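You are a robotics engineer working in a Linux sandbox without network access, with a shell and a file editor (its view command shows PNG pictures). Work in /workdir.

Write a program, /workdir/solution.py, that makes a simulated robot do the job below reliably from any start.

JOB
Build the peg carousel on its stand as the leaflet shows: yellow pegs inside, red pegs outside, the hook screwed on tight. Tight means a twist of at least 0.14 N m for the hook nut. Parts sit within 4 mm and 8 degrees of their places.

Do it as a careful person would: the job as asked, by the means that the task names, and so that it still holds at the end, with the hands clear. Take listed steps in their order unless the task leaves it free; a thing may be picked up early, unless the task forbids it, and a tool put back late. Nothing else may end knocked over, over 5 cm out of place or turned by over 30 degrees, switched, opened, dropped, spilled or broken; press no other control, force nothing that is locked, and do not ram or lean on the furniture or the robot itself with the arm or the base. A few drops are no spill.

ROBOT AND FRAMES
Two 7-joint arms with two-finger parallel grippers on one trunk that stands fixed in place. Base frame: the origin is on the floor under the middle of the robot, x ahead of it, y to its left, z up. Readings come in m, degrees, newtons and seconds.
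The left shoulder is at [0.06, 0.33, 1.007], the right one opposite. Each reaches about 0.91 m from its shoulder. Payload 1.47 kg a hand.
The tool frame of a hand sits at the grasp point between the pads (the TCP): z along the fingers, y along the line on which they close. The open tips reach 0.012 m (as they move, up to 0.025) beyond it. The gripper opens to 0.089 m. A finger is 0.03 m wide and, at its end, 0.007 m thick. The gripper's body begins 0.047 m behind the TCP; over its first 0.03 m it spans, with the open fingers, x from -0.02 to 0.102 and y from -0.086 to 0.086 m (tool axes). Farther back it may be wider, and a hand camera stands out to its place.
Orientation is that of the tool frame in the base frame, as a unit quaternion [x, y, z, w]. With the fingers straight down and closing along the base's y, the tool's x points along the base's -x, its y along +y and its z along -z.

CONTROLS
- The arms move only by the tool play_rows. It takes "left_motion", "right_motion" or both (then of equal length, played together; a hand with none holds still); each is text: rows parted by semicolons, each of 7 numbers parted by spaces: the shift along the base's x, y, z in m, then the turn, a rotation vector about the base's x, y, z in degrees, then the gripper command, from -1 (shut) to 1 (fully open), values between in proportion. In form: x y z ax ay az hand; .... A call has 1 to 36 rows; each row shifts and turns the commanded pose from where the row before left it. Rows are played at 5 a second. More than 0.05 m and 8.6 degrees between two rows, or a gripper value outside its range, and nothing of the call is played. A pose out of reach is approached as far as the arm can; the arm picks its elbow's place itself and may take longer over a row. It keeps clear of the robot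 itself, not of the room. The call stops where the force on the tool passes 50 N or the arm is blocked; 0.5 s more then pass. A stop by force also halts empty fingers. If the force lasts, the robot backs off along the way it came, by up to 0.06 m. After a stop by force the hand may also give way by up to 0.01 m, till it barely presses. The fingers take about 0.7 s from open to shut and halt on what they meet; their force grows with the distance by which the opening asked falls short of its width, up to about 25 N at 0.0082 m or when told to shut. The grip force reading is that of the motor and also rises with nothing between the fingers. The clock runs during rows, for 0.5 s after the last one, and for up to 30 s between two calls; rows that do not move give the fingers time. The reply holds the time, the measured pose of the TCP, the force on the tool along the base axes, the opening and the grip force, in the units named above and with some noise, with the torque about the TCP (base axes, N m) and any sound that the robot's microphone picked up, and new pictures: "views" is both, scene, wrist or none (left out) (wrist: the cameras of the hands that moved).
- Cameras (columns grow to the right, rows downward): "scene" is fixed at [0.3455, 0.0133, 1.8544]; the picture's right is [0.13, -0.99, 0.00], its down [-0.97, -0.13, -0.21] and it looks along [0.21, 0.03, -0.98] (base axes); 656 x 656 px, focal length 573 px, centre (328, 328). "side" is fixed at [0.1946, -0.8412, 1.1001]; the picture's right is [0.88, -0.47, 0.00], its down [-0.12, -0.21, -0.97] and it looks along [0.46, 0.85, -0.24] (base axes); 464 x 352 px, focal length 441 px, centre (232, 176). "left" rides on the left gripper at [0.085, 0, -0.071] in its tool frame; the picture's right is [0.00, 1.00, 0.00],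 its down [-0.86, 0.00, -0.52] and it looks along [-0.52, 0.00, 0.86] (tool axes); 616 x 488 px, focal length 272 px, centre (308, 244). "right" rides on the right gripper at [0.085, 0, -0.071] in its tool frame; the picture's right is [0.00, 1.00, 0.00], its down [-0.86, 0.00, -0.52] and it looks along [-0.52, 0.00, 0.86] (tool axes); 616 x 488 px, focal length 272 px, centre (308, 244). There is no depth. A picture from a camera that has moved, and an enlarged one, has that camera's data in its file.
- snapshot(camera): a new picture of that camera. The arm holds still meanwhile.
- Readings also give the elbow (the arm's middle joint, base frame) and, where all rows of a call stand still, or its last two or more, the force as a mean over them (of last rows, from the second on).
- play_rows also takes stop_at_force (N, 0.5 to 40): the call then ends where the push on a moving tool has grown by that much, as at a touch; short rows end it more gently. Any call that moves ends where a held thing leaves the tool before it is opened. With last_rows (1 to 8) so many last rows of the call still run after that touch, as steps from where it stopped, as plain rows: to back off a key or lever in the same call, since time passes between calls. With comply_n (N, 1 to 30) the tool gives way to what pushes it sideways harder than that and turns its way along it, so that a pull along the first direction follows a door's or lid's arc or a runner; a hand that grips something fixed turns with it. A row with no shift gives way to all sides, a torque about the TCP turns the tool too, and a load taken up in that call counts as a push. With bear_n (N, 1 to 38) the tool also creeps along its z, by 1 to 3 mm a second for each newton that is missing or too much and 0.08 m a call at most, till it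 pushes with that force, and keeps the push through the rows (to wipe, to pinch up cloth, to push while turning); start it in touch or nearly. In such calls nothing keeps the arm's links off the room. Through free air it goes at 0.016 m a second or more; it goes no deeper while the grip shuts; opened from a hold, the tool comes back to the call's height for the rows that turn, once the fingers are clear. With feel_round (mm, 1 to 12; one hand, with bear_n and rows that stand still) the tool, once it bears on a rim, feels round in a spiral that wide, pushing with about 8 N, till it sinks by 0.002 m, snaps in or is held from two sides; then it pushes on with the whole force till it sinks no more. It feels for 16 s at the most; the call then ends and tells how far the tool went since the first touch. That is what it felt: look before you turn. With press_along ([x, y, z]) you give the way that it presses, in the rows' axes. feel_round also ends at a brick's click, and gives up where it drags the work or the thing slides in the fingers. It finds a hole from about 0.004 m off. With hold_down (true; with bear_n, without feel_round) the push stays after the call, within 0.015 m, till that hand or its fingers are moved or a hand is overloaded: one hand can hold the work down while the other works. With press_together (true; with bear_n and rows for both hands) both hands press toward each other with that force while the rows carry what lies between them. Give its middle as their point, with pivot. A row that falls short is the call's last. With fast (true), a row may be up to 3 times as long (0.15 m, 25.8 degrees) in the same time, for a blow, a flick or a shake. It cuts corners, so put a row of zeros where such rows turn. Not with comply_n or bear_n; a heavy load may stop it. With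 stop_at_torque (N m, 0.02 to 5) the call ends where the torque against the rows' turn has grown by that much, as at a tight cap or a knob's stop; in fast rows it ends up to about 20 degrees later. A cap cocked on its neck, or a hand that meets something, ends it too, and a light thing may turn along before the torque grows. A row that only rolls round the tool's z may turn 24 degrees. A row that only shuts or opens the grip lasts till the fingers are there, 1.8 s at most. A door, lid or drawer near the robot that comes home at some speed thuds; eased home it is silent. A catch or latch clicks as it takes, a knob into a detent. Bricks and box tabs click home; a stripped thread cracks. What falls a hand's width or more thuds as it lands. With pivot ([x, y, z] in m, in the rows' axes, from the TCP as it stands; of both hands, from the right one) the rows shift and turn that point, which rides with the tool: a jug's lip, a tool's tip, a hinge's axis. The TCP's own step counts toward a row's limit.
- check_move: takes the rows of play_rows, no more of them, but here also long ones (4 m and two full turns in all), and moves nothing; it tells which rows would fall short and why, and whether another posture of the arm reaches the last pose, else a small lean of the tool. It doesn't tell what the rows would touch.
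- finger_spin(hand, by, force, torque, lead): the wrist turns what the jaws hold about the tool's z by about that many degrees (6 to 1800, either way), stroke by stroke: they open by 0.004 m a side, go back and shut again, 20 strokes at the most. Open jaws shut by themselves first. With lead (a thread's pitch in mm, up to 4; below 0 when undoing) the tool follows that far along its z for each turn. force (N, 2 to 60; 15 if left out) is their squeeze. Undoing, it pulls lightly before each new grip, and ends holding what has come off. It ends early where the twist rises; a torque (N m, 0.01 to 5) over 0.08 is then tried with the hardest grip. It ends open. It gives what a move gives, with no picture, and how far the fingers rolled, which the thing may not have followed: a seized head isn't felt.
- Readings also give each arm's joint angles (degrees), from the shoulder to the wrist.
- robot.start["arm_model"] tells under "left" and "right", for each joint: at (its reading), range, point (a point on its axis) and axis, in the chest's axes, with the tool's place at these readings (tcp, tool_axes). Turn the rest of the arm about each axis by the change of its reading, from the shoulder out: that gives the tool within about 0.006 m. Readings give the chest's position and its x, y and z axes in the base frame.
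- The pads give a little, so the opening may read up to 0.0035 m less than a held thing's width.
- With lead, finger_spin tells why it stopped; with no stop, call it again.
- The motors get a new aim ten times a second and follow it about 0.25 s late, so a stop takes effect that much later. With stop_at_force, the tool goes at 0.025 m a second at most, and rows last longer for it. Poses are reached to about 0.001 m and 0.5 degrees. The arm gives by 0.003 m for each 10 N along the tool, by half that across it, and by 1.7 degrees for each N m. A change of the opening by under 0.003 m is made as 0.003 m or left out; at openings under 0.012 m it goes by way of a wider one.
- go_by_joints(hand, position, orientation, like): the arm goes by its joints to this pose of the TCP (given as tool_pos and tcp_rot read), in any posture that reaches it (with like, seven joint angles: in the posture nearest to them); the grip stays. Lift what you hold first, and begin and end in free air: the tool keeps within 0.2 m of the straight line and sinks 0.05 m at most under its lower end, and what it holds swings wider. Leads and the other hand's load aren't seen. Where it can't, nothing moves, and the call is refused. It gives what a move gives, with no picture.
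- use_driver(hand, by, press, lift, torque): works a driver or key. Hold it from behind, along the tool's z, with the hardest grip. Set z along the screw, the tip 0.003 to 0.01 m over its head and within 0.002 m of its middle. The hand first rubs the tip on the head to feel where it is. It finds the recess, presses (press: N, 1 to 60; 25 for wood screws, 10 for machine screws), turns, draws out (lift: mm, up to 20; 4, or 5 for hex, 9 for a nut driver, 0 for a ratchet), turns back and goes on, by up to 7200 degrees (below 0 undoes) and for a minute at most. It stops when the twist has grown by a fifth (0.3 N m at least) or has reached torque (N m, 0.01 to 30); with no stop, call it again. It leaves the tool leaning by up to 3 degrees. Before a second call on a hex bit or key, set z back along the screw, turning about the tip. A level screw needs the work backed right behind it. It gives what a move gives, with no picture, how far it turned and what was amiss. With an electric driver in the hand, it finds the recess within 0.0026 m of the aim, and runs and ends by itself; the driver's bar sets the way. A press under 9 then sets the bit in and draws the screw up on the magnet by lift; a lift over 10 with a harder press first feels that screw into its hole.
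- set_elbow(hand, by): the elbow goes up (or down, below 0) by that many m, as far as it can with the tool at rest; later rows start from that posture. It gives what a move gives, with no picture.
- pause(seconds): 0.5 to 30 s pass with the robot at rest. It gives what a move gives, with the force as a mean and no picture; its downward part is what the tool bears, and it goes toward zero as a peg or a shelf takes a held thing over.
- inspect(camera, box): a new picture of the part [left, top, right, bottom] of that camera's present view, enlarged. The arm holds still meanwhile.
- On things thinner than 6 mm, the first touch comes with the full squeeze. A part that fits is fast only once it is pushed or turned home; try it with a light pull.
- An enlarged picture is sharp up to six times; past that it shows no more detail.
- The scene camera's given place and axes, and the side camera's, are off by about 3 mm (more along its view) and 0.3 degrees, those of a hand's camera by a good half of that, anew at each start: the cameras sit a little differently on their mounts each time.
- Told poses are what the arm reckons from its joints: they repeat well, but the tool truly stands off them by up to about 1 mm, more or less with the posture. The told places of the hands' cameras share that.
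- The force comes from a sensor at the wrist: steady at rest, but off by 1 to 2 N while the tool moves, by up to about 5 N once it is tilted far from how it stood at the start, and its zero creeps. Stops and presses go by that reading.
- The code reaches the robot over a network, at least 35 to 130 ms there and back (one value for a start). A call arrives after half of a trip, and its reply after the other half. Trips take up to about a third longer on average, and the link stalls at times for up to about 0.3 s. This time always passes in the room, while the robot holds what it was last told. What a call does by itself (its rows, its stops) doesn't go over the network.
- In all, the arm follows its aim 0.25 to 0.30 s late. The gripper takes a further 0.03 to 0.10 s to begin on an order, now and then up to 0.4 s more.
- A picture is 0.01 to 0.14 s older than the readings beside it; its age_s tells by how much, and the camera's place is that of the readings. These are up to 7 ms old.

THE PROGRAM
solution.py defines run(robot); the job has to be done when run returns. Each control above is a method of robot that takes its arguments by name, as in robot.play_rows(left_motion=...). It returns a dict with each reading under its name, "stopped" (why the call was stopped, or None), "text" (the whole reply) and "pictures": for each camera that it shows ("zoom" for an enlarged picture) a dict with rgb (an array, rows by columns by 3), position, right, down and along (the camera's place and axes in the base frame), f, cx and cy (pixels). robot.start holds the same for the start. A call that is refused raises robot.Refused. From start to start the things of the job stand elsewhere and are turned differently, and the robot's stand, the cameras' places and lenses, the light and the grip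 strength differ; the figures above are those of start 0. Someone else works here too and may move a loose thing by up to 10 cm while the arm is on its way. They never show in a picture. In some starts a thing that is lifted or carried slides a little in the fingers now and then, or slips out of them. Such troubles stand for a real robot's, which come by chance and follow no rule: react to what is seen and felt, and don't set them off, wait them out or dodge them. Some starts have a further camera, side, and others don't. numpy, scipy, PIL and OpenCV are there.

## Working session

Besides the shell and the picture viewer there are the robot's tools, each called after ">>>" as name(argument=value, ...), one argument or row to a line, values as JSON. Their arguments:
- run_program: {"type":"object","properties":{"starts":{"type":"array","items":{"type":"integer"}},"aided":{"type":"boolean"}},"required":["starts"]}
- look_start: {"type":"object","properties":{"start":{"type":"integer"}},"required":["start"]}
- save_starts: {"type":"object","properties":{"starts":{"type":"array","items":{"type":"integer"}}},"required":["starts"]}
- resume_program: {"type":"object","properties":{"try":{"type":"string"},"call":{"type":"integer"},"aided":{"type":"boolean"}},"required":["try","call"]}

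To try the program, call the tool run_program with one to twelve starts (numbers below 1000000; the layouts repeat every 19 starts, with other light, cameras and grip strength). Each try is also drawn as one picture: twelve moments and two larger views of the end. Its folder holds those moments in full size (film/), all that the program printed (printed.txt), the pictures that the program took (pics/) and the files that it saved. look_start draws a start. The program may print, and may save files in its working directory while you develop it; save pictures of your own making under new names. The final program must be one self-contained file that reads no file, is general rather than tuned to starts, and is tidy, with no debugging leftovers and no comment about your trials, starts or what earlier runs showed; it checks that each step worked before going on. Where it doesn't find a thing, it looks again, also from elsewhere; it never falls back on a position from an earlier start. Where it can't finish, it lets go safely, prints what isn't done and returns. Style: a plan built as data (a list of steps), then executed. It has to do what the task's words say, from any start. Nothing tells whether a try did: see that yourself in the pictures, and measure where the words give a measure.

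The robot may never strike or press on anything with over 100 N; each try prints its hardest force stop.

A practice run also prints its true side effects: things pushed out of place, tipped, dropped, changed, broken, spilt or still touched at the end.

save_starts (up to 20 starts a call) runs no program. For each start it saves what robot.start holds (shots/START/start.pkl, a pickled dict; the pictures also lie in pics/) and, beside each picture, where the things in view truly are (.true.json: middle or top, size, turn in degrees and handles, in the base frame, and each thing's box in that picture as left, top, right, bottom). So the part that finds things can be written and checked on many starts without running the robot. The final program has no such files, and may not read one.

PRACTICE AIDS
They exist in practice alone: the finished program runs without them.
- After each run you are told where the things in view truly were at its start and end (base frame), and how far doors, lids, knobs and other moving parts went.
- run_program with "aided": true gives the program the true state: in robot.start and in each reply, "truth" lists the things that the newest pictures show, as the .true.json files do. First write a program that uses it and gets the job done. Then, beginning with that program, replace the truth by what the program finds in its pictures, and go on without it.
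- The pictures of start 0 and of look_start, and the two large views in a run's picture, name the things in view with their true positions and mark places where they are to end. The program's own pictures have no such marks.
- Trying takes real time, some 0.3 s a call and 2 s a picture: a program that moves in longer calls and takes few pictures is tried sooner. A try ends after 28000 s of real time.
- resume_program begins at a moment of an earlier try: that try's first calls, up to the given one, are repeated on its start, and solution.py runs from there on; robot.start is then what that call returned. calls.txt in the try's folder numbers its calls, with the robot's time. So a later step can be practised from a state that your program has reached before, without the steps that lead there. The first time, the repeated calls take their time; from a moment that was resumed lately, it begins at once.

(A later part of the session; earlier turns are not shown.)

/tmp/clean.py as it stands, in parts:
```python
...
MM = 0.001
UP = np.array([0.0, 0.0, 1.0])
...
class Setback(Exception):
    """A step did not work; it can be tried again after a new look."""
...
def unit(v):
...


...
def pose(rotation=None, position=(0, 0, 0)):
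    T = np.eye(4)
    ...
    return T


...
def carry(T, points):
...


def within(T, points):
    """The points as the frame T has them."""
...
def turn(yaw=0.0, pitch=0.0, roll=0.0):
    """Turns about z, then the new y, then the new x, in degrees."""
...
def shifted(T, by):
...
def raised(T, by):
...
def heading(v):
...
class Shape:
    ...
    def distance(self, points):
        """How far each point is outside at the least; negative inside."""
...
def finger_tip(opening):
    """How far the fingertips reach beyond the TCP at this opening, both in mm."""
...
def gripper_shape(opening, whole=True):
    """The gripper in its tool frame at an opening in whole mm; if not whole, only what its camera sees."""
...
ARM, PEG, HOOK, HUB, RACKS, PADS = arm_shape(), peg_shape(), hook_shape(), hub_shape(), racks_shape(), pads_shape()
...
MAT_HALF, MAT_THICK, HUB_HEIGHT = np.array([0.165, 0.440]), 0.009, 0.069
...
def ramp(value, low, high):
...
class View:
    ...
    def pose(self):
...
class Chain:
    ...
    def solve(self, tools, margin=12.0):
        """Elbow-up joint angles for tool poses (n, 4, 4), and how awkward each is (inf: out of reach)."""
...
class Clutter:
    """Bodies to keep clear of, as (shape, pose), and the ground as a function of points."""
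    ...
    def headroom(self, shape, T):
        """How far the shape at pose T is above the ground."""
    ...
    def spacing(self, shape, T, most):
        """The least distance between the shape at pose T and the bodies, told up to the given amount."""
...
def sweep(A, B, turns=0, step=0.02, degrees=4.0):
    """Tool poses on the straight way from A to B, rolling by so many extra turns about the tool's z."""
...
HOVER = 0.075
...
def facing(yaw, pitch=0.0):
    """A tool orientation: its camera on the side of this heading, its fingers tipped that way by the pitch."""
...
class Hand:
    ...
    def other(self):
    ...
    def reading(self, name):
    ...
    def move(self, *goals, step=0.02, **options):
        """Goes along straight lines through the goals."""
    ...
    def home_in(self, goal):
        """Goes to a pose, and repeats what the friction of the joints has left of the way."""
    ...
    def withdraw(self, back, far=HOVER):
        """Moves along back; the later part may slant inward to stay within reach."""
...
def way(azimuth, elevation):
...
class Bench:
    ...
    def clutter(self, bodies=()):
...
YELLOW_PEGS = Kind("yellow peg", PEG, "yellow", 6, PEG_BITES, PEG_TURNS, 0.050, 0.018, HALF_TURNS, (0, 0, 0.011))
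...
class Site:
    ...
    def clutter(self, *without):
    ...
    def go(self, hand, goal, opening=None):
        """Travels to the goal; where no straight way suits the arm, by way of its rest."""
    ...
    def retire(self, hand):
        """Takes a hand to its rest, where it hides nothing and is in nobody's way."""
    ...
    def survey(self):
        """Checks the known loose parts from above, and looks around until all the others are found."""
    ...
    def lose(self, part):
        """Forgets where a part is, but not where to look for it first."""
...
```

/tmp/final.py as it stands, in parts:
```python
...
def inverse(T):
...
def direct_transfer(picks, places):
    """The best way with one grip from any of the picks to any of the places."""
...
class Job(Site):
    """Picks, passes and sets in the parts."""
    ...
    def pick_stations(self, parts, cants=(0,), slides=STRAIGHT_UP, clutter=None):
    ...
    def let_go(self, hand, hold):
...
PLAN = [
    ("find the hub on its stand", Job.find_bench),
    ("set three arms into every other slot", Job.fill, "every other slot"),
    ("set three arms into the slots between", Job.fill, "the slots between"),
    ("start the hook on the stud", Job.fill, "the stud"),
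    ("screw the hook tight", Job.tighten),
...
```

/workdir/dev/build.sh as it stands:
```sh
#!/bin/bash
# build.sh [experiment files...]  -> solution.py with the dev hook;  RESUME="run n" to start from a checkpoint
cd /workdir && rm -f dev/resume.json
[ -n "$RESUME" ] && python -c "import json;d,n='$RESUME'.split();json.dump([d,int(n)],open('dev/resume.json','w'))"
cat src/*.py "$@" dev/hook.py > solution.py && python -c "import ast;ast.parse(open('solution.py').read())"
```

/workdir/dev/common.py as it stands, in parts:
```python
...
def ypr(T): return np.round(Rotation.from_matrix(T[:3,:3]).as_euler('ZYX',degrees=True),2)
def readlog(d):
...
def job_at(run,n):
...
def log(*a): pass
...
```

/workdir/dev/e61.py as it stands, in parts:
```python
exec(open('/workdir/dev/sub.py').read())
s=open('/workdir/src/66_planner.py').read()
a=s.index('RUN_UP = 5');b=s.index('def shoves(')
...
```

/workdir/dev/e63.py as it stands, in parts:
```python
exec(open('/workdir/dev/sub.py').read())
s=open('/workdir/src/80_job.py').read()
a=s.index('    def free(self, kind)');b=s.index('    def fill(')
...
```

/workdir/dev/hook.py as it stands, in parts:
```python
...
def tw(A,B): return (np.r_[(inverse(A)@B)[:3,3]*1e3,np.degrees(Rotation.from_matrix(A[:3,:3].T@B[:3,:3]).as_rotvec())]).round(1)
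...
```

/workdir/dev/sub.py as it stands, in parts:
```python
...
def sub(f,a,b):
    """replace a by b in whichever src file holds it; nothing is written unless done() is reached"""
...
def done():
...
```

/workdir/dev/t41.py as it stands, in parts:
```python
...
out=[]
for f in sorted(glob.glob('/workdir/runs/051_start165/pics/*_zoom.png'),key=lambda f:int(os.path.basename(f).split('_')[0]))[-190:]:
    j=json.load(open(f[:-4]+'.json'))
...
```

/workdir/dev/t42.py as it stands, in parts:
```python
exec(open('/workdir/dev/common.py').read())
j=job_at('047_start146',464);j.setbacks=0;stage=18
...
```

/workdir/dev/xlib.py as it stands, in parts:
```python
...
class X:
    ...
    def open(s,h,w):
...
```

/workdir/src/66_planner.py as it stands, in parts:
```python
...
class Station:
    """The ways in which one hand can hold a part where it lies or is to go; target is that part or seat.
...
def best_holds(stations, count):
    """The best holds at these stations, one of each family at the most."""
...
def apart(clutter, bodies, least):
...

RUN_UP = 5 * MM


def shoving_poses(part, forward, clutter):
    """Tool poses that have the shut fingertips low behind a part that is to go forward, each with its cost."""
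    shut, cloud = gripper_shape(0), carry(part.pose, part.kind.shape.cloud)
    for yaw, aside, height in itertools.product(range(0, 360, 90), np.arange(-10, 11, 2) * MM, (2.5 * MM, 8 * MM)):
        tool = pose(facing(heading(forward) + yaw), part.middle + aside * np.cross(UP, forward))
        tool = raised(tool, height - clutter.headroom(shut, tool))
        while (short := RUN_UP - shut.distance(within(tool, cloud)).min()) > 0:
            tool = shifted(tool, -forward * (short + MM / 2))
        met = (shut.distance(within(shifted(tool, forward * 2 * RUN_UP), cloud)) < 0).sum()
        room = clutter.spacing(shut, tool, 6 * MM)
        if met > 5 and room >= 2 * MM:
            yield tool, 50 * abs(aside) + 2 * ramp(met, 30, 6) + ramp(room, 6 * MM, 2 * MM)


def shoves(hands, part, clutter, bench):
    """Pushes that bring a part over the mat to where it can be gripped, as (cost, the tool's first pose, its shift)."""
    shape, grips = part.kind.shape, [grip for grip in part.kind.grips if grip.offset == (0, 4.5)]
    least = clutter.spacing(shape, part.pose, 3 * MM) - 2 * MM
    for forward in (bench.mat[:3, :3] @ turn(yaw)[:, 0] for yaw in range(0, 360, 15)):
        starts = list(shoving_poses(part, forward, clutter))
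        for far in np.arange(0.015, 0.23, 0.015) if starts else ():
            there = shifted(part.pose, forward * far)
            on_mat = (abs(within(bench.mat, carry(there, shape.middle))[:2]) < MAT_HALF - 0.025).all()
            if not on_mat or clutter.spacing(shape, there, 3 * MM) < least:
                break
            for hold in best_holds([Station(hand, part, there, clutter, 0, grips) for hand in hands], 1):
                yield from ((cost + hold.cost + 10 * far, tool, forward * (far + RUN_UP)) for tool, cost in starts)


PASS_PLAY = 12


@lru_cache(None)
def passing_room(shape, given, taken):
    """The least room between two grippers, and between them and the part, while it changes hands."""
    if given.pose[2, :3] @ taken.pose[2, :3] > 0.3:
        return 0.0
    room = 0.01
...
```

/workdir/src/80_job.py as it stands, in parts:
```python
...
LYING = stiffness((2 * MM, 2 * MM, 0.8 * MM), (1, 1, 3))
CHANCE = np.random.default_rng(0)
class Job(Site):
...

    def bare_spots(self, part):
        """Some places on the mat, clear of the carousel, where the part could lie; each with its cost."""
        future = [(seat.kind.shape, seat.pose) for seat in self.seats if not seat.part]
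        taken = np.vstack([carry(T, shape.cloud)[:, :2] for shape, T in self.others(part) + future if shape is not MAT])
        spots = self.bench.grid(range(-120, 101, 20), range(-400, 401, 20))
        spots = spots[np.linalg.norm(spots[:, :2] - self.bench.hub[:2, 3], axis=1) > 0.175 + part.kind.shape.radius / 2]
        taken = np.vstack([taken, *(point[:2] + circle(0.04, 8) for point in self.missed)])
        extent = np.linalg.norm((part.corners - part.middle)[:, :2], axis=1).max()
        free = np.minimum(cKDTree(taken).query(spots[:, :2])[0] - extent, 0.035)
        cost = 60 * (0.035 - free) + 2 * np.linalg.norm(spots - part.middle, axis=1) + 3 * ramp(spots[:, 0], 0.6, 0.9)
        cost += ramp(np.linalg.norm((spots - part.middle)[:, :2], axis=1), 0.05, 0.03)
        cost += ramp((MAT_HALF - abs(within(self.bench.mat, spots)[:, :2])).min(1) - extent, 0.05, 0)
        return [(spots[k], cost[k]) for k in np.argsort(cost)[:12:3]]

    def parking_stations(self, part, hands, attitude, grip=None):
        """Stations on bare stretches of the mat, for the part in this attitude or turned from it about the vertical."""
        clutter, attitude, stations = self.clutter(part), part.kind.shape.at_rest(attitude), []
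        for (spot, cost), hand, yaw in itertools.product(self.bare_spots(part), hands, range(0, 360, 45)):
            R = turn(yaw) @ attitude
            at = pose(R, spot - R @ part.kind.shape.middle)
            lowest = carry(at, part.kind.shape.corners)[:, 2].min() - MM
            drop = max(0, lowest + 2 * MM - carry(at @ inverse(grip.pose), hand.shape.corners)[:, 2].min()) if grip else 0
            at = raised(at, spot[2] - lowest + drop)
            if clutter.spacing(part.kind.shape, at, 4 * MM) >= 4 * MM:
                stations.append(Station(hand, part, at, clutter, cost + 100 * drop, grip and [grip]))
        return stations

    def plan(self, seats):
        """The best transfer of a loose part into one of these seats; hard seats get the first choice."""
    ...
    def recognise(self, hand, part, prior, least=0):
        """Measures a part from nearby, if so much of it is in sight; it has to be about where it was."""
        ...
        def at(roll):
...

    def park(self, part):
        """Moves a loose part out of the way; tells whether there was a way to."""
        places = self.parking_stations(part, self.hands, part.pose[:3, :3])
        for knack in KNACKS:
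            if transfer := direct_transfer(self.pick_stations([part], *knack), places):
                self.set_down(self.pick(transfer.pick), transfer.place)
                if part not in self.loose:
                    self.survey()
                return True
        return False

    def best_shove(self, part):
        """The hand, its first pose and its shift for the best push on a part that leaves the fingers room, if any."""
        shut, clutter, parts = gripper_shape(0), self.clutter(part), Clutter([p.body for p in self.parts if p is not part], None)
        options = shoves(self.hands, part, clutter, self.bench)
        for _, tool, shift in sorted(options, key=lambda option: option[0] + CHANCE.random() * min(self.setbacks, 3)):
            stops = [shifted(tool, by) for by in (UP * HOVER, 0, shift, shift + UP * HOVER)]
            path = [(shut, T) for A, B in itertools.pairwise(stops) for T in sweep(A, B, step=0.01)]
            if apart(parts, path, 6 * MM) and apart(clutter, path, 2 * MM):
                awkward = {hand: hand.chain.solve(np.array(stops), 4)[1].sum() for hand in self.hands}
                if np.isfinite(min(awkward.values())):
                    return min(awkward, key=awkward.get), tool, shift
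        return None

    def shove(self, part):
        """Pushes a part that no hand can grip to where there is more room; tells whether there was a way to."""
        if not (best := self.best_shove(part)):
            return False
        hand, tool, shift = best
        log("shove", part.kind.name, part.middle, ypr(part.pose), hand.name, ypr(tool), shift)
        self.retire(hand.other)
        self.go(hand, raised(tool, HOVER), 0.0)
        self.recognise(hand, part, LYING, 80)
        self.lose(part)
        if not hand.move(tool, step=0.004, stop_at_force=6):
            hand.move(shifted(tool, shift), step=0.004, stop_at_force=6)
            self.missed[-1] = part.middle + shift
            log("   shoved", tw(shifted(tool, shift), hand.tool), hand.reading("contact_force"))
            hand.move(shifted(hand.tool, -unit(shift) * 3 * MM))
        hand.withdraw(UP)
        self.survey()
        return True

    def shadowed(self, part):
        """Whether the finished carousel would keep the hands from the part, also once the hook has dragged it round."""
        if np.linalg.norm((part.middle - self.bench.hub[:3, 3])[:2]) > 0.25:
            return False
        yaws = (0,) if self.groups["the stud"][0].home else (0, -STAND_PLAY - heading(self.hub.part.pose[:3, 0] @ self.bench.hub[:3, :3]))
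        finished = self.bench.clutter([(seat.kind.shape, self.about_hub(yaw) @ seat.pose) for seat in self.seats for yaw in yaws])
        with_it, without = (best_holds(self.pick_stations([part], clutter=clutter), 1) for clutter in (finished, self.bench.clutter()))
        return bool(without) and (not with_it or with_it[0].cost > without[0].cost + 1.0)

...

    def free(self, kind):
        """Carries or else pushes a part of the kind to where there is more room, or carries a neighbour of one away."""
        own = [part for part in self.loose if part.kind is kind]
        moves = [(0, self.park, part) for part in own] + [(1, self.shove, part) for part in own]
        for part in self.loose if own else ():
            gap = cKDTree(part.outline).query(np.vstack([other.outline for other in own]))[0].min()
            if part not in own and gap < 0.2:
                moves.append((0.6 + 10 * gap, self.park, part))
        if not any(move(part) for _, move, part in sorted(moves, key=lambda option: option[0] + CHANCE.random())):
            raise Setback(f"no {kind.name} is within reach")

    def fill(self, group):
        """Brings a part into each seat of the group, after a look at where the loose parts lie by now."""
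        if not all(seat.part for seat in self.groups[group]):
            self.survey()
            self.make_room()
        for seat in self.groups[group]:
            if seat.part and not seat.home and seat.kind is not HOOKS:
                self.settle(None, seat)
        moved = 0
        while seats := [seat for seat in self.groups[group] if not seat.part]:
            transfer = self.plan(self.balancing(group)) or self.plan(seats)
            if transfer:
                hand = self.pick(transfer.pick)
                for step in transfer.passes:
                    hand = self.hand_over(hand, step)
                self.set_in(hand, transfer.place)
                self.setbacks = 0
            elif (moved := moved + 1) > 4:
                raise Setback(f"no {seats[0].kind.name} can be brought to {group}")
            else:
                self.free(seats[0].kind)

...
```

```bash
cd /workdir && python - <<'E'
exec(open('/workdir/dev/common.py').read())
import re
for run in ('052_start13','052_start4','053_start13','053_start7'):
    L={n:rep for n,name,k,rep,t in readlog('/workdir/runs/'+run)};j=job_at(run,200)
    for l in open('/workdir/runs/%s/diag.txt'%run):
        if 'shoved' in l:
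            n=int(l[1:].split()[0])-2;p=within(j.bench.mat,L[n]['right_tool_pos'])*1e3
            print(run,n,'off centre %.1f tip %.1f'%(min(p[0]+57.1,p[0]-1.1,key=abs),p[2]-finger_tip(0)),L[n]['right_contact_force'],l.split('shoved')[1][:24])
E
cat > dev/e64.py <<'E'
exec(open('/workdir/dev/sub.py').read())
s=open('/workdir/src/66_planner.py').read()
a=s.index('RUN_UP = 5');b=s.index('PASS_PLAY = 12')
sub('66',s[a:b],'''RUN_UP = 5 * MM


@dataclass(eq=False)
class Shove:
    """The shut fingertips come down at the tool pose and push a part by the shift, to where there is this hold on it."""
    tool: np.ndarray
    shift: np.ndarray
    hold: Hold
    cost: float

    @property
    def stops(self):
        return [shifted(self.tool, by) for by in (UP * HOVER, 0, self.shift, self.shift + UP * HOVER)]

    @property
    def fingers(self):
        return [(gripper_shape(0), T) for A, B in itertools.pairwise(self.stops) for T in sweep(A, B, step=0.01)]

    @property
    def lane(self):
        """The bodies that need room: the part on its way, with a little to spare at both ends."""
        part = self.hold.station.target
        return [(part.kind.shape, shifted(part.pose, unit(self.shift) * d)) for d in np.arange(-0.02, np.linalg.norm(self.shift) + 0.02, 0.01)]

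    def meets(self, part):
        """Whether another part is in the way of the push or of the hold after it."""
        opened = [(gripper_shape(self.hold.opening), shifted(self.hold.tool, self.hold.back * d)) for d in (0, 0.025, 0.05)]
        return not apart(Clutter([part.body], None), self.fingers + self.lane + opened, 6 * MM)


def shoving_poses(part, forward, clutter):
    """Tool poses that have the shut fingertips low behind a part that is to go forward, each with its cost."""
    shut, cloud = gripper_shape(0), carry(part.pose, part.kind.shape.cloud)
    for yaw, aside in itertools.product(range(0, 360, 90), np.arange(-10, 11) * MM):
        tool = pose(facing(heading(forward) + yaw), part.middle + aside * np.cross(UP, forward))
        tool = raised(tool, 3 * MM - clutter.headroom(shut, tool))
        while (short := RUN_UP - shut.distance(within(tool, cloud)).min()) > 0:
            tool = shifted(tool, -forward * (short + MM / 2))
        met = (shut.distance(within(shifted(tool, forward * 2 * RUN_UP), cloud)) < 0).sum()
        room = clutter.spacing(shut, tool, 6 * MM)
        if met > 5 and room >= 2.2 * MM:
            yield tool, 50 * abs(aside) + 2 * ramp(met, 30, 6) + 3 * ramp(room, 6 * MM, 2 * MM)


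def shoves(hands, part, clutter, bench):
    """The pushes that bring a part over the mat to where it can be gripped."""
    shape, grips = part.kind.shape, [grip for grip in part.kind.grips if grip.offset == (0, 4.5)]
    least = clutter.spacing(shape, part.pose, 3 * MM) - 2 * MM
    for forward in (bench.mat[:3, :3] @ turn(yaw)[:, 0] for yaw in range(0, 360, 15)):
        starts = sorted(shoving_poses(part, forward, clutter), key=lambda start: start[1])[:4]
        for far in np.arange(0.015, 0.23, 0.015) if starts else ():
            there = shifted(part.pose, forward * far)
            on_mat = (abs(within(bench.mat, carry(there, shape.middle))[:2]) < MAT_HALF - 0.025).all()
            if not on_mat or clutter.spacing(shape, there, 3 * MM) < least:
                break
            for hold in best_holds([Station(hand, part, there, clutter, 0, grips) for hand in hands], 1):
                yield from (Shove(tool, forward * (far + RUN_UP), hold, cost + hold.cost + 10 * far) for tool, cost in starts)


''')
s=open('/workdir/src/80_job.py').read()
a=s.index('    def best_shove(');b=s.index('    def shadowed(')
sub('80',s[a:b],'''    def best_shove(self, part):
        """The best push on a part, if any, with the hand for it and the loose parts that are in its way."""
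        fixed, carousel = self.clutter(*self.loose), Clutter([seat.part.body for seat in self.seats if seat.part], None)
        options = []
        for shove in sorted(shoves(self.hands, part, fixed, self.bench), key=lambda shove: shove.cost):
            awkward = {hand: hand.chain.solve(np.array(shove.stops), 4)[1].mean() for hand in self.hands}
            hand = min(awkward, key=awkward.get)
            if len(options) < 80 and awkward[hand] < np.inf and apart(carousel, shove.fingers, 6 * MM) and apart(fixed, shove.fingers, 2 * MM):
                blockers = [other for other in self.loose if other is not part and shove.meets(other)]
                cost = shove.cost + awkward[hand] + 2 * len(blockers) + self.setbacks * CHANCE.random()
                options.append((cost, shove, hand, blockers))
        return min(options, key=lambda option: option[0])[1:] if options else (None, None, [])

    def shove(self, part):
        """Pushes a part that no hand can grip to where one can, or first clears the way; tells whether it could."""
        shove, hand, blockers = self.best_shove(part)
        log("shove", part.kind.name, part.middle, ypr(part.pose), shove and (hand.name, shove.tool[:3, 3], shove.shift), len(blockers))
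        if blockers or not shove:
            return any([self.park(other, shove.lane) for other in blockers if other in self.loose])
        above, start, end, _ = shove.stops
        self.retire(hand.other)
        self.go(hand, above, 0.0)
        self.recognise(hand, part, LYING, 80)
        hand.home_in(raised(start, 0.03))
        if hand.move(start, step=0.003, stop_at_force=5):
            hand.withdraw(UP)
            raise Setback(f"the fingers cannot get behind the {part.kind.name}")
        hand.move(end, step=0.004, stop_at_force=8)
        log("   shoved", tw(end, hand.tool), hand.reading("contact_force"))
        part.pose = shifted(part.pose, (hand.tool - start)[:3, 3] - unit(shove.shift) * RUN_UP)
        self.lose(part)
        hand.move(shifted(hand.tool, -unit(shove.shift) * 3 * MM))
        hand.withdraw(UP)
        self.survey()
        return True

''')
a=s.index('    def free(self, kind)');b=s.index('    def fill(')
sub('80',s[a:b],'''    def free(self, kind):
        """Carries a part of the kind or a neighbour of one to where there is more room, or else pushes it there."""
        own = [part for part in self.loose if part.kind is kind]
        near = [part for part in self.loose if part not in own and own
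                and cKDTree(part.outline).query(np.vstack([other.outline for other in own]))[0].min() < 0.05]
        ranks = (0, self.park, own), (0.7, self.park, near), (1, self.shove, own)
        moves = sorted((rank + CHANCE.random(), move, part) for rank, move, parts in ranks for part in parts)
        if not any(move(part) for _, move, part in moves):
            raise Setback(f"no {kind.name} is within reach")

''')
sub('80','''    def bare_spots(self, part):
        """Some places on the mat, clear of the carousel, where the part could lie; each with its cost."""
        future = [(seat.kind.shape, seat.pose) for seat in self.seats if not seat.part]
''','''    def bare_spots(self, part, lane=()):
        """Some places on the mat, clear of the carousel and of the lane, where the part could lie; each with its cost."""
        future = [(seat.kind.shape, seat.pose) for seat in self.seats if not seat.part] + list(lane)
''')
sub('80','def parking_stations(self, part, hands, attitude, grip=None):','def parking_stations(self, part, hands, attitude, grip=None, lane=()):')
sub('80','itertools.product(self.bare_spots(part), hands,','itertools.product(self.bare_spots(part, lane), hands,')
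sub('80','''    def park(self, part):
        """Moves a loose part out of the way; tells whether there was a way to."""
        places = self.parking_stations(part, self.hands, part.pose[:3, :3])
''','''    def park(self, part, lane=()):
        """Moves a loose part out of the way, and off the lane; tells whether there was a way to."""
        places = self.parking_stations(part, self.hands, part.pose[:3, :3], lane=lane)
''')
done()
E
python dev/e64.py; cat > dev/t43.py <<'E'
exec(open('/workdir/dev/common.py').read())
# stuck states of earlier runs: simulate free() with ideal moves
for c in sys.argv[1:]:
    run,n=c.split(':');j=job_at(run,int(n));j.setbacks=0;out=[]
    group=next(g for g,s in j.groups.items() if not all(x.part for x in s));seats=[s for s in j.groups[group] if not s.part];kind=seats[0].kind
    st=[p for p in j.loose if p.kind is kind][0];at=lambda p:str((within(j.bench.mat,p.middle)[:2]*1e3).round().astype(int).tolist()).replace(' ','')
    out.append(at(st))
    class H: pass
    def pick(hold): h=H();h.part=hold.station.target;return h
    def set_down(h,hold): a=at(h.part);h.part.pose=hold.station.pose;out.append('park'+h.part.kind.name[0]+a+at(h.part))
    def shove(p):
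        s,hand,bl=j.best_shove(p)
        out.append('shove%d/%d x%.1f'%(s.shift[1]*1e3,len(bl),within(j.bench.mat,s.tool[:3,3])[0]*1e3) if s else 'x')
        if bl or not s: return any([j.park(o,s.lane) for o in bl])
        p.pose=shifted(p.pose,s.shift-unit(s.shift)*RUN_UP);return True
    j.pick,j.set_down,j.shove=pick,set_down,shove;t=time.time()
    for k in range(8):
        if j.plan(seats): out.append('PLAN');break
        try: j.free(kind)
        except Setback: out.append('setback');j.setbacks+=1
    print(c,*out,'%.0fs'%(time.time()-t),flush=True)
E
export OMP_NUM_THREADS=1 OPENBLAS_NUM_THREADS=1; timeout 400 python dev/t43.py 053_start4:631 053_start13:699 053_start13:1469 053_start4:1300 > dev/o3.txt 2>&1 & timeout 400 python dev/t43.py 053_start16:533 053_start7:642 053_start7:972 053_start16:1000 > dev/o4.txt 2>&1; wait; cat dev/o3.txt dev/o4.txt
```

```text
052_start13 223 off centre -0.8 tip 2.2 [0.2, 0.3, 0.1]  [-0.2 -0.3  0.2 -0.  -0
052_start13 470 off centre 1.3 tip 2.5 [0.6, 0.0, 0.4]  [-0.7 -0.6  0.2  0.   0
052_start13 663 off centre 4.3 tip 8.3 [0.5, 0.1, 0.1]  [-0.7 -0.1 -0.5 -0.1 -0
052_start4 209 off centre 0.3 tip 8.7 [-0.2, 0.1, 0.4]  [-0.8 -0.5 -1.1  0.3  0
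053_start13 715 off centre 3.0 tip 7.7 [0.5, 0.2, 0.1]  [-0.6 -0.6  0.3  0.2 -0
053_start13 1690 off centre -2.0 tip 11.1 [-1.7, 0.4, 8.2]  [-122.1   -0.7   -3.   
053_start13 1833 off centre -1.6 tip 11.1 [-2.0, -0.1, 10.9]  [-123.7   -1.    -2.9  
053_start13 2117 off centre -2.1 tip 11.0 [-2.1, -0.5, 8.5]  [140.7   0.6  -3.   -0.
053_start13 2428 off centre -2.2 tip 11.2 [-1.5, -0.7, 7.9]  [-124.6   -0.4   -3.2  
053_start13 2631 off centre 0.2 tip 7.7 [0.9, -0.5, 0.5]  [-40.4  -0.    0.2  -0.
053_start7 687 off centre 2.2 tip 8.2 [0.1, -0.1, -0.7]  [-0.1  0.5  0.   0.1  0
053_start7 975 off centre -0.2 tip 2.5 [0.5, 0.6, -0.4]  [ 0.9  0.3  0.  -0.3 -0
edited ['66_planner.py', '80_job.py']
053_start4:631 [-55,-290] shove-79/1 x-57.2 setback shove-79/1 x-57.2 setback shove-79/1 x-57.2 setback shove-94/1 x-57.2 setback shove-79/1 x-57.2 setback shove-109/1 x-57.2 setback shove-79/1 x-57.2 setback shove-124/1 x-57.2 setback 209s
053_start13:699 [8,-289] parkr[7,-373][-60,-400] shove-109/0 x0.8 PLAN 27s
053_start13:1469 [-60,-264] shove-124/0 x-57.1 PLAN 14s
053_start16:533 [-1,-284] x setback x setback x setback x setback x setback x setback x setback x setback 88s
053_start7:642 [5,-246] parkr[-64,-256][-100,160] parkr[-41,-328][-100,260] shove-154/0 x1.4 PLAN 56s
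053_start7:972 [9,-279] shove-94/0 x0.9 PLAN 13s
053_start16:1000 [-1,-284] x setback x setback x setback x setback x setback x setback x setback x setback 83s
```

```bash
cd /workdir && cat > dev/t42.py <<'E'
exec(open('/workdir/dev/common.py').read())
j=job_at('053_start16',533);p=[p for p in j.loose if p.kind is YELLOW_PEGS][0];fixed=j.clutter(*j.loose)
print(ypr(p.pose),p.score,within(j.bench.mat,p.corners).min(0)*1e3,within(j.bench.mat,p.corners).max(0)*1e3,ypr(j.bench.mat),'spacing',fixed.spacing(PEG,p.pose,3*MM))
for yaw in (90,270):
    f=j.bench.mat[:3,:3]@turn(yaw)[:,0];st=list(shoving_poses(p,f,fixed))
    print(yaw,[(round(within(j.bench.mat,T[:3,3])[0]*1e3,1),round(c,1)) for T,c in st],[round(1e3*fixed.spacing(PEG,shifted(p.pose,f*d),3*MM),1) for d in np.arange(.015,.2,.015)])
S=list(shoves(j.hands,p,fixed,j.bench));print(len(S))
E
python dev/t42.py; sed -i 's#runs/051_start165/pics#runs/053_start16/pics#; s/P=np.array.*/P=np.array([0.56,-0.275,0.757])/; s/\[-190:\]//; s/>510\]/>440]/' dev/t41.py; python dev/t41.py | tail -3
```

```text
[173.51  -0.08  85.8 ] 0.7926330150068213 [  -9.1698 -315.1902    0.0013] [  11.7418 -252.6941   16.8048] [-0.05  0.    0.  ] spacing 0.003
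90 [(np.float64(1.6), np.float64(4.1)), (np.float64(0.6), np.float64(3.8)), (np.float64(1.6), np.float64(4.1)), (np.float64(0.6), np.float64(3.8))] [3.0, 3.0, 3.0, 3.0, 3.0, 3.0, 3.0, 3.0, 3.0, 3.0, 3.0, 3.0, 3.0]
270 [(np.float64(0.6), np.float64(2.7)), (np.float64(1.6), np.float64(2.7)), (np.float64(0.6), np.float64(2.7)), (np.float64(1.6), np.float64(2.7))] [3.0, 3.0, 3.0, 3.0, 3.0, 3.0, 3.0, 3.0, np.float32(0.7), np.float32(1.7), np.float32(2.8), np.float32(0.5), 3.0]
0
/workdir/runs/053_start16/pics/896_zoom.png 197.00655383996633
/workdir/runs/053_start16/pics/948_zoom.png 174.05486430330689
/workdir/runs/053_start16/pics/723_zoom.png 168.70437858786048
```

View /workdir/dev/m1.png

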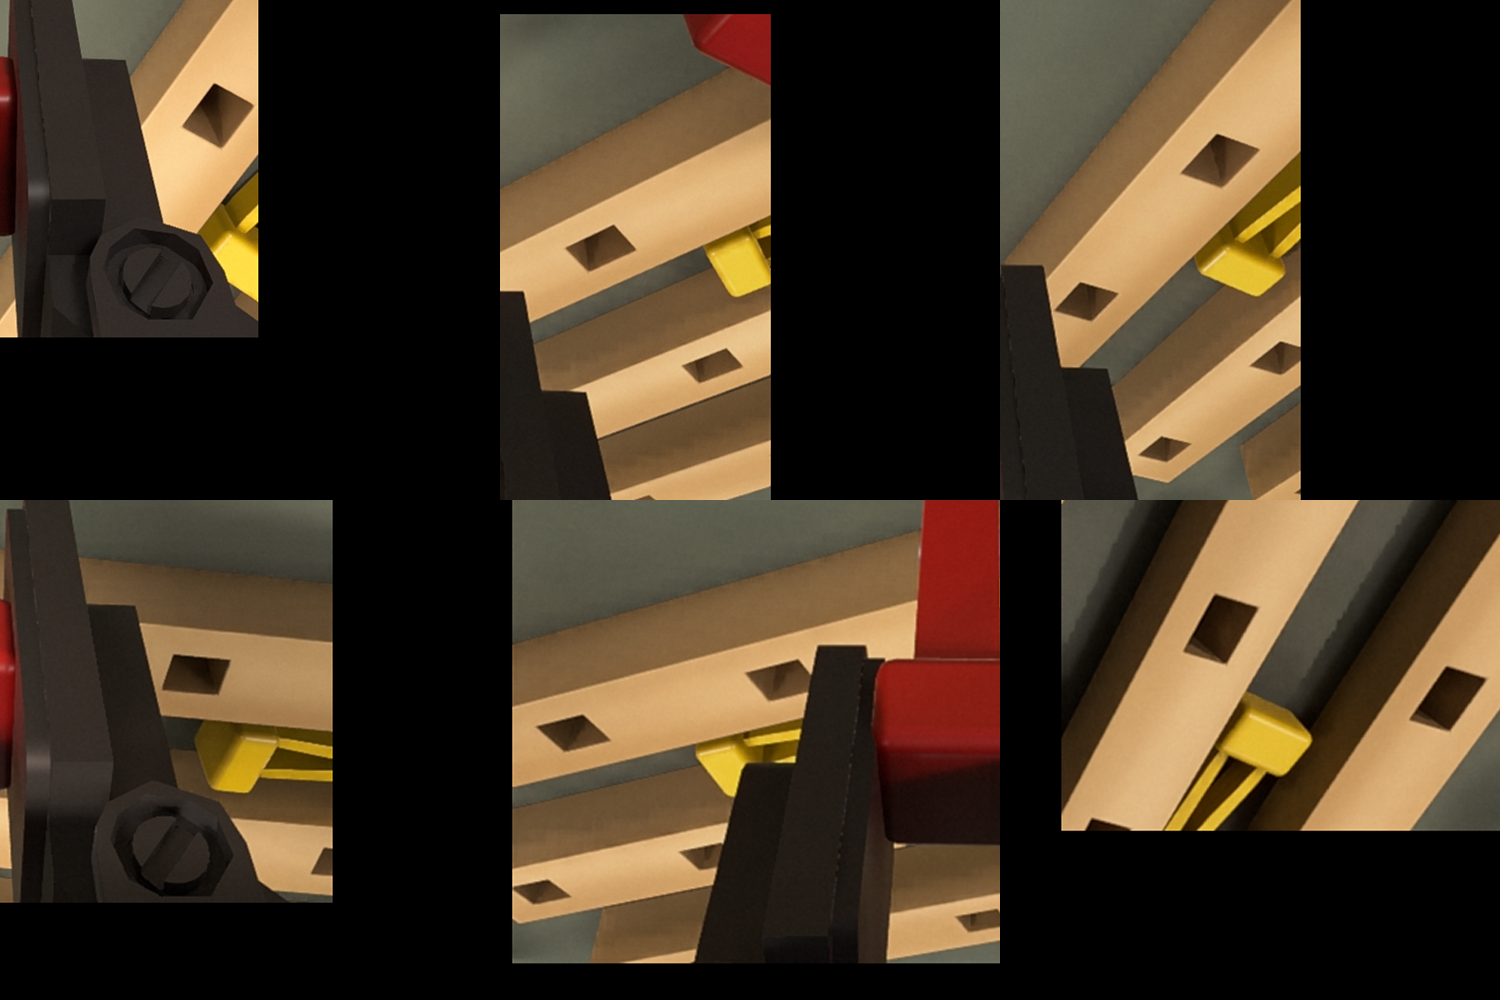

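```bash
cd /workdir && cat > dev/e65.py <<'E'
exec(open('/workdir/dev/sub.py').read())
sub('66','''    shape, grips = part.kind.shape, [grip for grip in part.kind.grips if grip.offset == (0, 4.5)]
    least = clutter.spacing(shape, part.pose, 3 * MM) - 2 * MM
''','''    shape = part.kind.shape
    least = clutter.spacing(shape, part.pose, 3 * MM) - 2 * MM
''')
sub('66','if not on_mat or clutter.spacing(shape, there, 3 * MM) < least:','if not on_mat or clutter.spacing(shape, raised(there, 2 * MM), 3 * MM) < least:')
sub('66','Station(hand, part, there, clutter, 0, grips) for hand in hands','Station(hand, part, there, clutter) for hand in hands')
done()
E
python dev/e65.py; sed -i 's/range(8)/range(5)/' dev/t43.py; sed -i "s/out='SHOVE '+str(sh and .*/out='SHOVE %d'%(np.linalg.norm(sh[0].shift)*1e3) if sh[0] else 'FAIL'/" dev/t22.py
export OMP_NUM_THREADS=1 OPENBLAS_NUM_THREADS=1; (timeout 200 python dev/t43.py 053_start16:533 053_start16:1000 053_start7:642; timeout 330 python dev/t22.py 050_start157 400 17 22 gap) > dev/o3.txt 2>&1 & timeout 530 python dev/t22.py 047_start146 464 12 32 gap > dev/o4.txt 2>&1; wait; cat dev/o3.txt dev/o4.txt | sed 's/  */ /g'
```

```text
edited ['66_planner.py']
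053_start16:533 [-1,-284] shove109/0 x0.6 PLAN 20s
053_start16:1000 [-1,-284] shove-124/0 x0.6 PLAN 19s
053_start7:642 [5,-246] parkr[-64,-256][-100,160] parkr[-41,-328][-100,260] shove-139/0 x1.4 PLAN 48s
red peg att 0 [ -61. -326.] r336 az-103 dir87 SHOVE 49 16s
red peg att 1 [ -6. -330.] r331 az-94 dir89 SHOVE 64 18s
red peg att 1 [ -8. -285.] r286 az-95 dir-84 SHOVE 169 16s
red peg att 2 [ -59. -275.] r286 az-105 dir-89 SHOVE 94 16s
red peg att 0 [ -8. -260.] r261 az-95 dir84 SHOVE 124 12s
red peg att 0 [ 4. -253.] r253 az-93 dir-86 SHOVE 109 15s
red peg att 0 [ -2. -315.] r315 az-93 dir88 SHOVE 64 15s
red peg att 2 [ 6. -303.] r303 az-92 dir-88 SHOVE 64 16s
red peg att 0 [ 6. -340.] r340 az-92 dir89 SHOVE 34 15s
red peg att 1 [ -4. -264.] r265 az-95 dir-90 SHOVE 94 17s
red peg att 2 [ 6. -314.] r314 az-92 dir-95 SHOVE 49 15s
red peg att 0 [ -60. -283.] r294 az-105 dir92 SHOVE 109 17s
stage 17 gap fail 0 shove 12 / 22
yellow peg att 0 [ -4. -284.] r285 az-94 dir82 SHOVE 95 17s
yellow peg att 0 [ 4. -224.] r224 az-94 dir-87 SHOVE 139 15s
yellow peg att 2 [ 2. -211.] r212 az-94 dir-98 SHOVE 80 15s
yellow peg att 0 [ -51. -230.] r241 az-107 dir98 SHOVE 185 17s
yellow peg att 2 [ -59. -317.] r326 az-103 dir-88 SHOVE 49 15s
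yellow peg att 0 [ -59. -287.] r297 az-105 dir-88 SHOVE 80 15s
yellow peg att 1 [ -55. -300.] r309 az-104 dir-91 SHOVE 65 17s
yellow peg att 0 [ 9. -302.] r302 az-92 dir94 SHOVE 80 15s
yellow peg att 1 [ -3. -312.] r312 az-94 dir-87 SHOVE 49 17s
yellow peg att 2 [ -58. -269.] r280 az-106 dir-91 SHOVE 95 15s
yellow peg att 2 [ -53. -268.] r278 az-105 dir-94 SHOVE 95 16s
yellow peg att 1 [ -58. -233.] r246 az-108 dir-89 SHOVE 80 19s
yellow peg att 2 [ -63. -264.] r276 az-107 dir-89 SHOVE 95 16s
yellow peg att 1 [ 4. -316.] r317 az-92 dir80 SHOVE 95 18s
yellow peg att 2 [ -62. -249.] r262 az-108 dir79 SHOVE 169 17s
yellow peg att 0 [ -0. -303.] r303 az-93 dir88 SHOVE 80 16s
yellow peg att 1 [ 3. -318.] r318 az-92 dir-90 SHOVE 49 17s
yellow peg att 2 [ -60. -289.] r300 az-105 dir88 SHOVE 80 14s
stage 12 gap fail 0 shove 18 / 32
```

```bash
cd /workdir && cat > dev/x16.py <<'E'


def gap_test(self):
    rng=np.random.default_rng(int(self.bench.hub[0,3]*1e6)+self.surveys)
    self.survey()
    while True:
        for n in range(6):
            if getattr(self,'where',None) is None: break
            p=min((p for p in self.loose if p.kind.shape is PEG and p.pose[2,2]<.9),key=lambda p:np.linalg.norm(p.middle-self.where))
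            self.where=p.middle
            log('=== stray at',(within(self.bench.mat,p.middle)*1e3).round(1),'dir',round(heading(p.pose[:3,2]@self.bench.mat[:3,:3])),'xz %.2f'%p.pose[2,0],round(p.score,2))
            if self.park(p): log('=== parked');break
            if not self.shove(p): log('=== NO SHOVE');break
            self.where=p.middle
        self.where=None
        if getattr(self,'tests',0)>=3: return
        self.tests=getattr(self,'tests',0)+1
        pegs=[p for p in self.loose if p.kind.shape is PEG and p.pose[2,2]>.9];tr=None
        for _ in range(80):
            part=pegs[rng.integers(len(pegs))];sign=rng.choice([90,-90]);roll=rng.choice([0,90])
            R=self.bench.mat[:3,:3]@turn(sign,40)@turn(roll)
            tip=carry(self.bench.mat,np.array([-28+rng.choice([-29.1,29.1])+rng.choice([-1,1])*rng.uniform(4,9),rng.uniform(-300,-235)-np.sign(sign)*30,7])*MM)
            at=pose(R,tip+R[:,2]*.05);mid=tip+np.array([0,np.sign(sign)*.03,0])
            if self.clutter(part).spacing(PEG,at,3*MM)<1.0*MM: continue
            if any(abs(q.middle-mid)[0]<.022 and abs(q.middle-mid)[1]<.06 for q in self.loose if q is not part): continue
            tr=direct_transfer(self.pick_stations([part]),[Station(h,part,at,self.clutter(part)) for h in self.hands])
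            if tr: break
        if not tr: log('=== no transfer');continue
        log('=== TEST',self.tests,tip,sign,roll)
        hand=self.pick(tr.pick);self.go(hand,raised(at,.04)@inverse(hand.grip));hand.move(at@inverse(hand.grip),step=.008)
        self.let_go(hand,tr.place);self.lose(part);self.where=mid;self.survey()
Job.gap_test=gap_test
PLAN[1:]=[('gap',Job.gap_test)]
E
dev/build.sh dev/x16.py && echo ok; python dev/final.py /tmp/check.py
```

```text
ok
2732 lines; longest 143
```

>>> run_program(
  starts=[13,16],
  aided=true,
)

```text
start 13: the program ran to its end; ended at 783 s after 436 calls; force stops 0; side effects: none; picture: runs/054_start13/film.png
truly, at the start (base frame, m): carousel arm middle [0.722, 0.384, 0.752], turned 31.0 degrees; hanging peg middle [0.507, -0.449, 0.779], turned 58.0 degrees; hanging peg middle [0.547, -0.441, 0.779], turned -164.0 degrees; carousel arm middle [0.675, 0.296, 0.768], turned 0.0 degrees; hanging peg middle [0.755, -0.066, 0.779], turned -84.0 degrees; hanging peg middle [0.762, -0.415, 0.779], turned 93.0 degrees; carousel arm middle [0.675, 0.252, 0.768], turned 0.0 degrees; hanging peg middle [0.741, -0.352, 0.779], turned -157.0 degrees; hanging peg middle [0.544, -0.029, 0.779], turned -38.0 degrees; carousel arm middle [0.79, 0.219, 0.756], turned 76.0 degrees; hanging peg middle [0.608, -0.495, 0.779], turned -139.0 degrees; hanging peg middle [0.52, -0.28, 0.779], turned -53.0 degrees; carousel arm middle [0.639, 0.152, 0.771], turned -140.0 degrees; hanging peg middle [0.714, -0.265, 0.779], turned -59.0 degrees; hanging peg middle [0.665, -0.433, 0.779], turned -119.0 degrees; carousel arm middle [0.618, 0.067, 0.756], turned 152.0 degrees
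truly, at the end (base frame, m): carousel arm middle [0.722, 0.384, 0.752], turned 31.0 degrees; hanging peg middle [0.539, 0.301, 0.757], turned 100.0 degrees; hanging peg middle [0.547, -0.441, 0.779], turned -164.0 degrees; carousel arm middle [0.675, 0.296, 0.768], turned 0.0 degrees; hanging peg middle [0.755, -0.066, 0.779], turned -84.0 degrees; hanging peg middle [0.762, -0.415, 0.779], turned 93.0 degrees; carousel arm middle [0.675, 0.252, 0.768], turned 0.0 degrees; hanging peg middle [0.741, -0.352, 0.779], turned -157.0 degrees; hanging peg middle [0.544, -0.029, 0.779], turned -38.0 degrees; carousel arm middle [0.79, 0.219, 0.756], turned 76.0 degrees; hanging peg middle [0.608, -0.495, 0.779], turned -139.0 degrees; hanging peg middle [0.559, 0.2, 0.757], turned 44.0 degrees; carousel arm middle [0.639, 0.152, 0.771], turned -140.0 degrees; hanging peg middle [0.714, -0.265, 0.779], turned -60.0 degrees; hanging peg middle [0.6, 0.181, 0.757], turned -143.0 degrees; carousel arm middle [0.618, 0.067, 0.756], turned 152.0 degrees
The carousel is built.
real 1019 s, cpu 226 s, calls 437

start 16: the program ran to its end; ended at 568 s after 318 calls; force stops 0; side effects: none; picture: runs/054_start16/film.png
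truly, at the start (base frame, m): carousel arm middle [0.637, 0.365, 0.769], turned 155.0 degrees; hanging peg middle [0.659, -0.379, 0.779], turned 106.0 degrees; hanging peg middle [0.654, -0.433, 0.779], turned -105.0 degrees; carousel arm middle [0.468, 0.199, 0.756], turned 77.0 degrees; hanging peg middle [0.595, -0.156, 0.779], turned -3.0 degrees; hanging peg middle [0.387, -0.353, 0.77], turned -19.0 degrees; carousel arm middle [0.507, 0.35, 0.769], turned 34.0 degrees; hanging peg middle [0.44, -0.324, 0.779], turned -75.0 degrees; hanging peg middle [0.51, -0.106, 0.779], turned -174.0 degrees; carousel arm middle [0.745, 0.254, 0.754], turned 130.0 degrees; hanging peg middle [0.679, -0.23, 0.779], turned -148.0 degrees; hanging peg middle [0.602, -0.448, 0.779], turned 157.0 degrees; carousel arm middle [0.575, 0.214, 0.768], turned 0.0 degrees; hanging peg middle [0.674, -0.152, 0.779], turned 68.0 degrees; hanging peg middle [0.605, -0.415, 0.779], turned -173.0 degrees; carousel arm middle [0.542, 0.076, 0.756], turned -22.0 degrees
truly, at the end (base frame, m): carousel arm middle [0.637, 0.365, 0.769], turned 155.0 degrees; hanging peg middle [0.659, -0.379, 0.779], turned 106.0 degrees; hanging peg middle [0.654, -0.433, 0.779], turned -105.0 degrees; carousel arm middle [0.468, 0.199, 0.756], turned 77.0 degrees; hanging peg middle [0.442, 0.39, 0.756], turned 74.0 degrees; hanging peg middle [0.387, -0.353, 0.77], turned -19.0 degrees; carousel arm middle [0.507, 0.35, 0.769], turned 33.0 degrees; hanging peg middle [0.44, -0.324, 0.779], turned -75.0 degrees; hanging peg middle [0.51, -0.106, 0.779], turned -174.0 degrees; carousel arm middle [0.745, 0.254, 0.754], turned 130.0 degrees; hanging peg middle [0.659, -0.231, 0.757], turned -47.0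 degrees; hanging peg middle [0.602, -0.448, 0.779], turned 157.0 degrees; carousel arm middle [0.575, 0.214, 0.768], turned 0.0 degrees; hanging peg middle [0.674, -0.152, 0.779], turned 68.0 degrees; hanging peg middle [0.605, -0.415, 0.779], turned -173.0 degrees; carousel arm middle [0.542, 0.076, 0.756], turned -22.0 degrees
Setback: the fingers were stopped short of the red peg.
The carousel is built.
real 742 s, cpu 135 s, calls 319
```

```bash
cd /workdir; for s in 13 16; do echo "#### $s"; grep -E "===|shove|SETBACK" runs/054_start$s/diag.txt | sed 's/array//g; s/  */ /g' | cut -c1-190; done
```

```text
#### 13
[59 77] === TEST 1 [ 0.6674 -0.2779 0.756 ] -90 0
[155 247] === stray at [ 6. -252.8 8.2] dir -91 xz 0.99 0.63
[155 247] shove red peg [ 0.6661 -0.3123 0.7572] [ 70.9 -83.7 17.7] ('right', ([ 0.6611, -0.3639, 0.7764]), ([0.0001, 0.11 , 0. ])) 0
[160 281] shoved [ 0.6 -0. -0.1 -0.2 0. 0.1] [ 0.2 0. -0.1]
[201 326] === stray at [ 7.5 -147.6 10.6] dir -92 xz 0.99 0.72
[214 373] === parked
[214 373] === TEST 2 [ 0.655 -0.3879 0.756 ] 90 0
[262 435] === stray at [ -1.8 -296.3 8.3] dir 93 xz -0.99 0.62
[262 435] shove yellow peg [ 0.6582 -0.3558 0.7573] [ 73.4 83.4 -19.8] ('right', ([ 0.6613, -0.3039, 0.7764]), ([-0.0001, -0.095 , 0. ])) 1
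[275 487] === stray at [ -1.8 -296.3 8.3] dir 93 xz -0.99 0.62
[275 487] shove yellow peg [ 0.6582 -0.3558 0.7573] [ 73.4 83.4 -19.8] ('right', ([ 0.6612, -0.4072, 0.7764]), ([0.0002, 0.125 , 0. ])) 0
[280 516] shoved [ 0.7 0.4 -1.1 0.1 0.1 0. ] [0.5 0. 0.3]
[319 555] === stray at [ -1.7 -176. 8.1] dir 99 xz 0.99 0.69
[332 602] === parked
[332 602] === TEST 3 [ 0.6683 -0.2722 0.756 ] -90 0
[380 665] === stray at [ 9.7 -248.9 9.1] dir -89 xz 0.99 0.69
[380 665] shove red peg [ 0.6698 -0.3084 0.7581] [ 82.9 -83.4 7.9] ('right', ([ 0.6607, -0.3602, 0.7764]), ([0.0001, 0.095 , 0. ])) 0
[385 703] shoved [-0.1 -1. -1. 0. 0. -0.2] [ 0.5 -0.2 0.5]
[424 741] === stray at [ 14.1 -160.3 8.1] dir -99 xz 0.99 0.8
[437 783] === parked
#### 16
[58 73] === TEST 1 [ 0.5079 -0.3307 0.7556] 90 0
[92 149] === stray at [ -51. -286.1 8.8] dir 90 xz 0.99 0.9
[92 149] shove yellow peg [ 0.5083 -0.2958 0.7574] [-89.2 -83.9 -0.9] ('right', ([ 0.5022, -0.347 , 0.7761]), ([0.0001, 0.11 , 0. ])) 0
[98 184] shoved [ 0.4 0.1 -0. 0.2 -0.4 0.3] [-0.1 0. 0. ]
[123 208] === stray at [ -50.1 -181.3 8.5] dir 88 xz -0.99 0.88
[136 240] === parked
[136 240] === TEST 2 [ 0.5095 -0.2806 0.7556] 90 90
[169 288] === stray at [ -58.9 -232.2 8.8] dir 96 xz -0.99 0.79
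[174 309] SETBACK in close_in : the fingers were stopped short of the red peg
[197 332] === stray at [ -59. -232.5 7.9] dir 96 xz -0.99 0.86
[197 332] shove red peg [ 0.5003 -0.2422 0.7566] [104. 83.6 8.2] ('right', ([ 0.5023, -0.2937, 0.7761]), ([0.0001, 0.08 , 0. ])) 0
[202 365] shoved [ 0.3 -0.9 0.1 -0.1 -0.2 -0. ] [-0.5 0.3 -0.3]
[227 393] === stray at [ -61.1 -157.9 8.6] dir 106 xz 0.99 0.91
[240 425] === parked
[240 425] === TEST 3 [ 0.4948 -0.2807 0.7556] 90 0
[273 474] === stray at [ -53.1 -235.3 7.5] dir 82 xz -0.01 0.74
[273 474] shove yellow peg [ 0.5062 -0.245 0.7561] [ -8.4 0.7 -85.6] ('right', ([ 0.5021, -0.2964, 0.7761]), ([0.0001, 0.065 , 0. ])) 0
[280 507] shoved [-0.8 0.8 -0.5 -0.3 0. -0.2] [-0.3 0.5 0. ]
[304 530] === stray at [ -53.2 -175.2 6.4] dir 74 xz -0.02 0.95
[319 568] === parked
```

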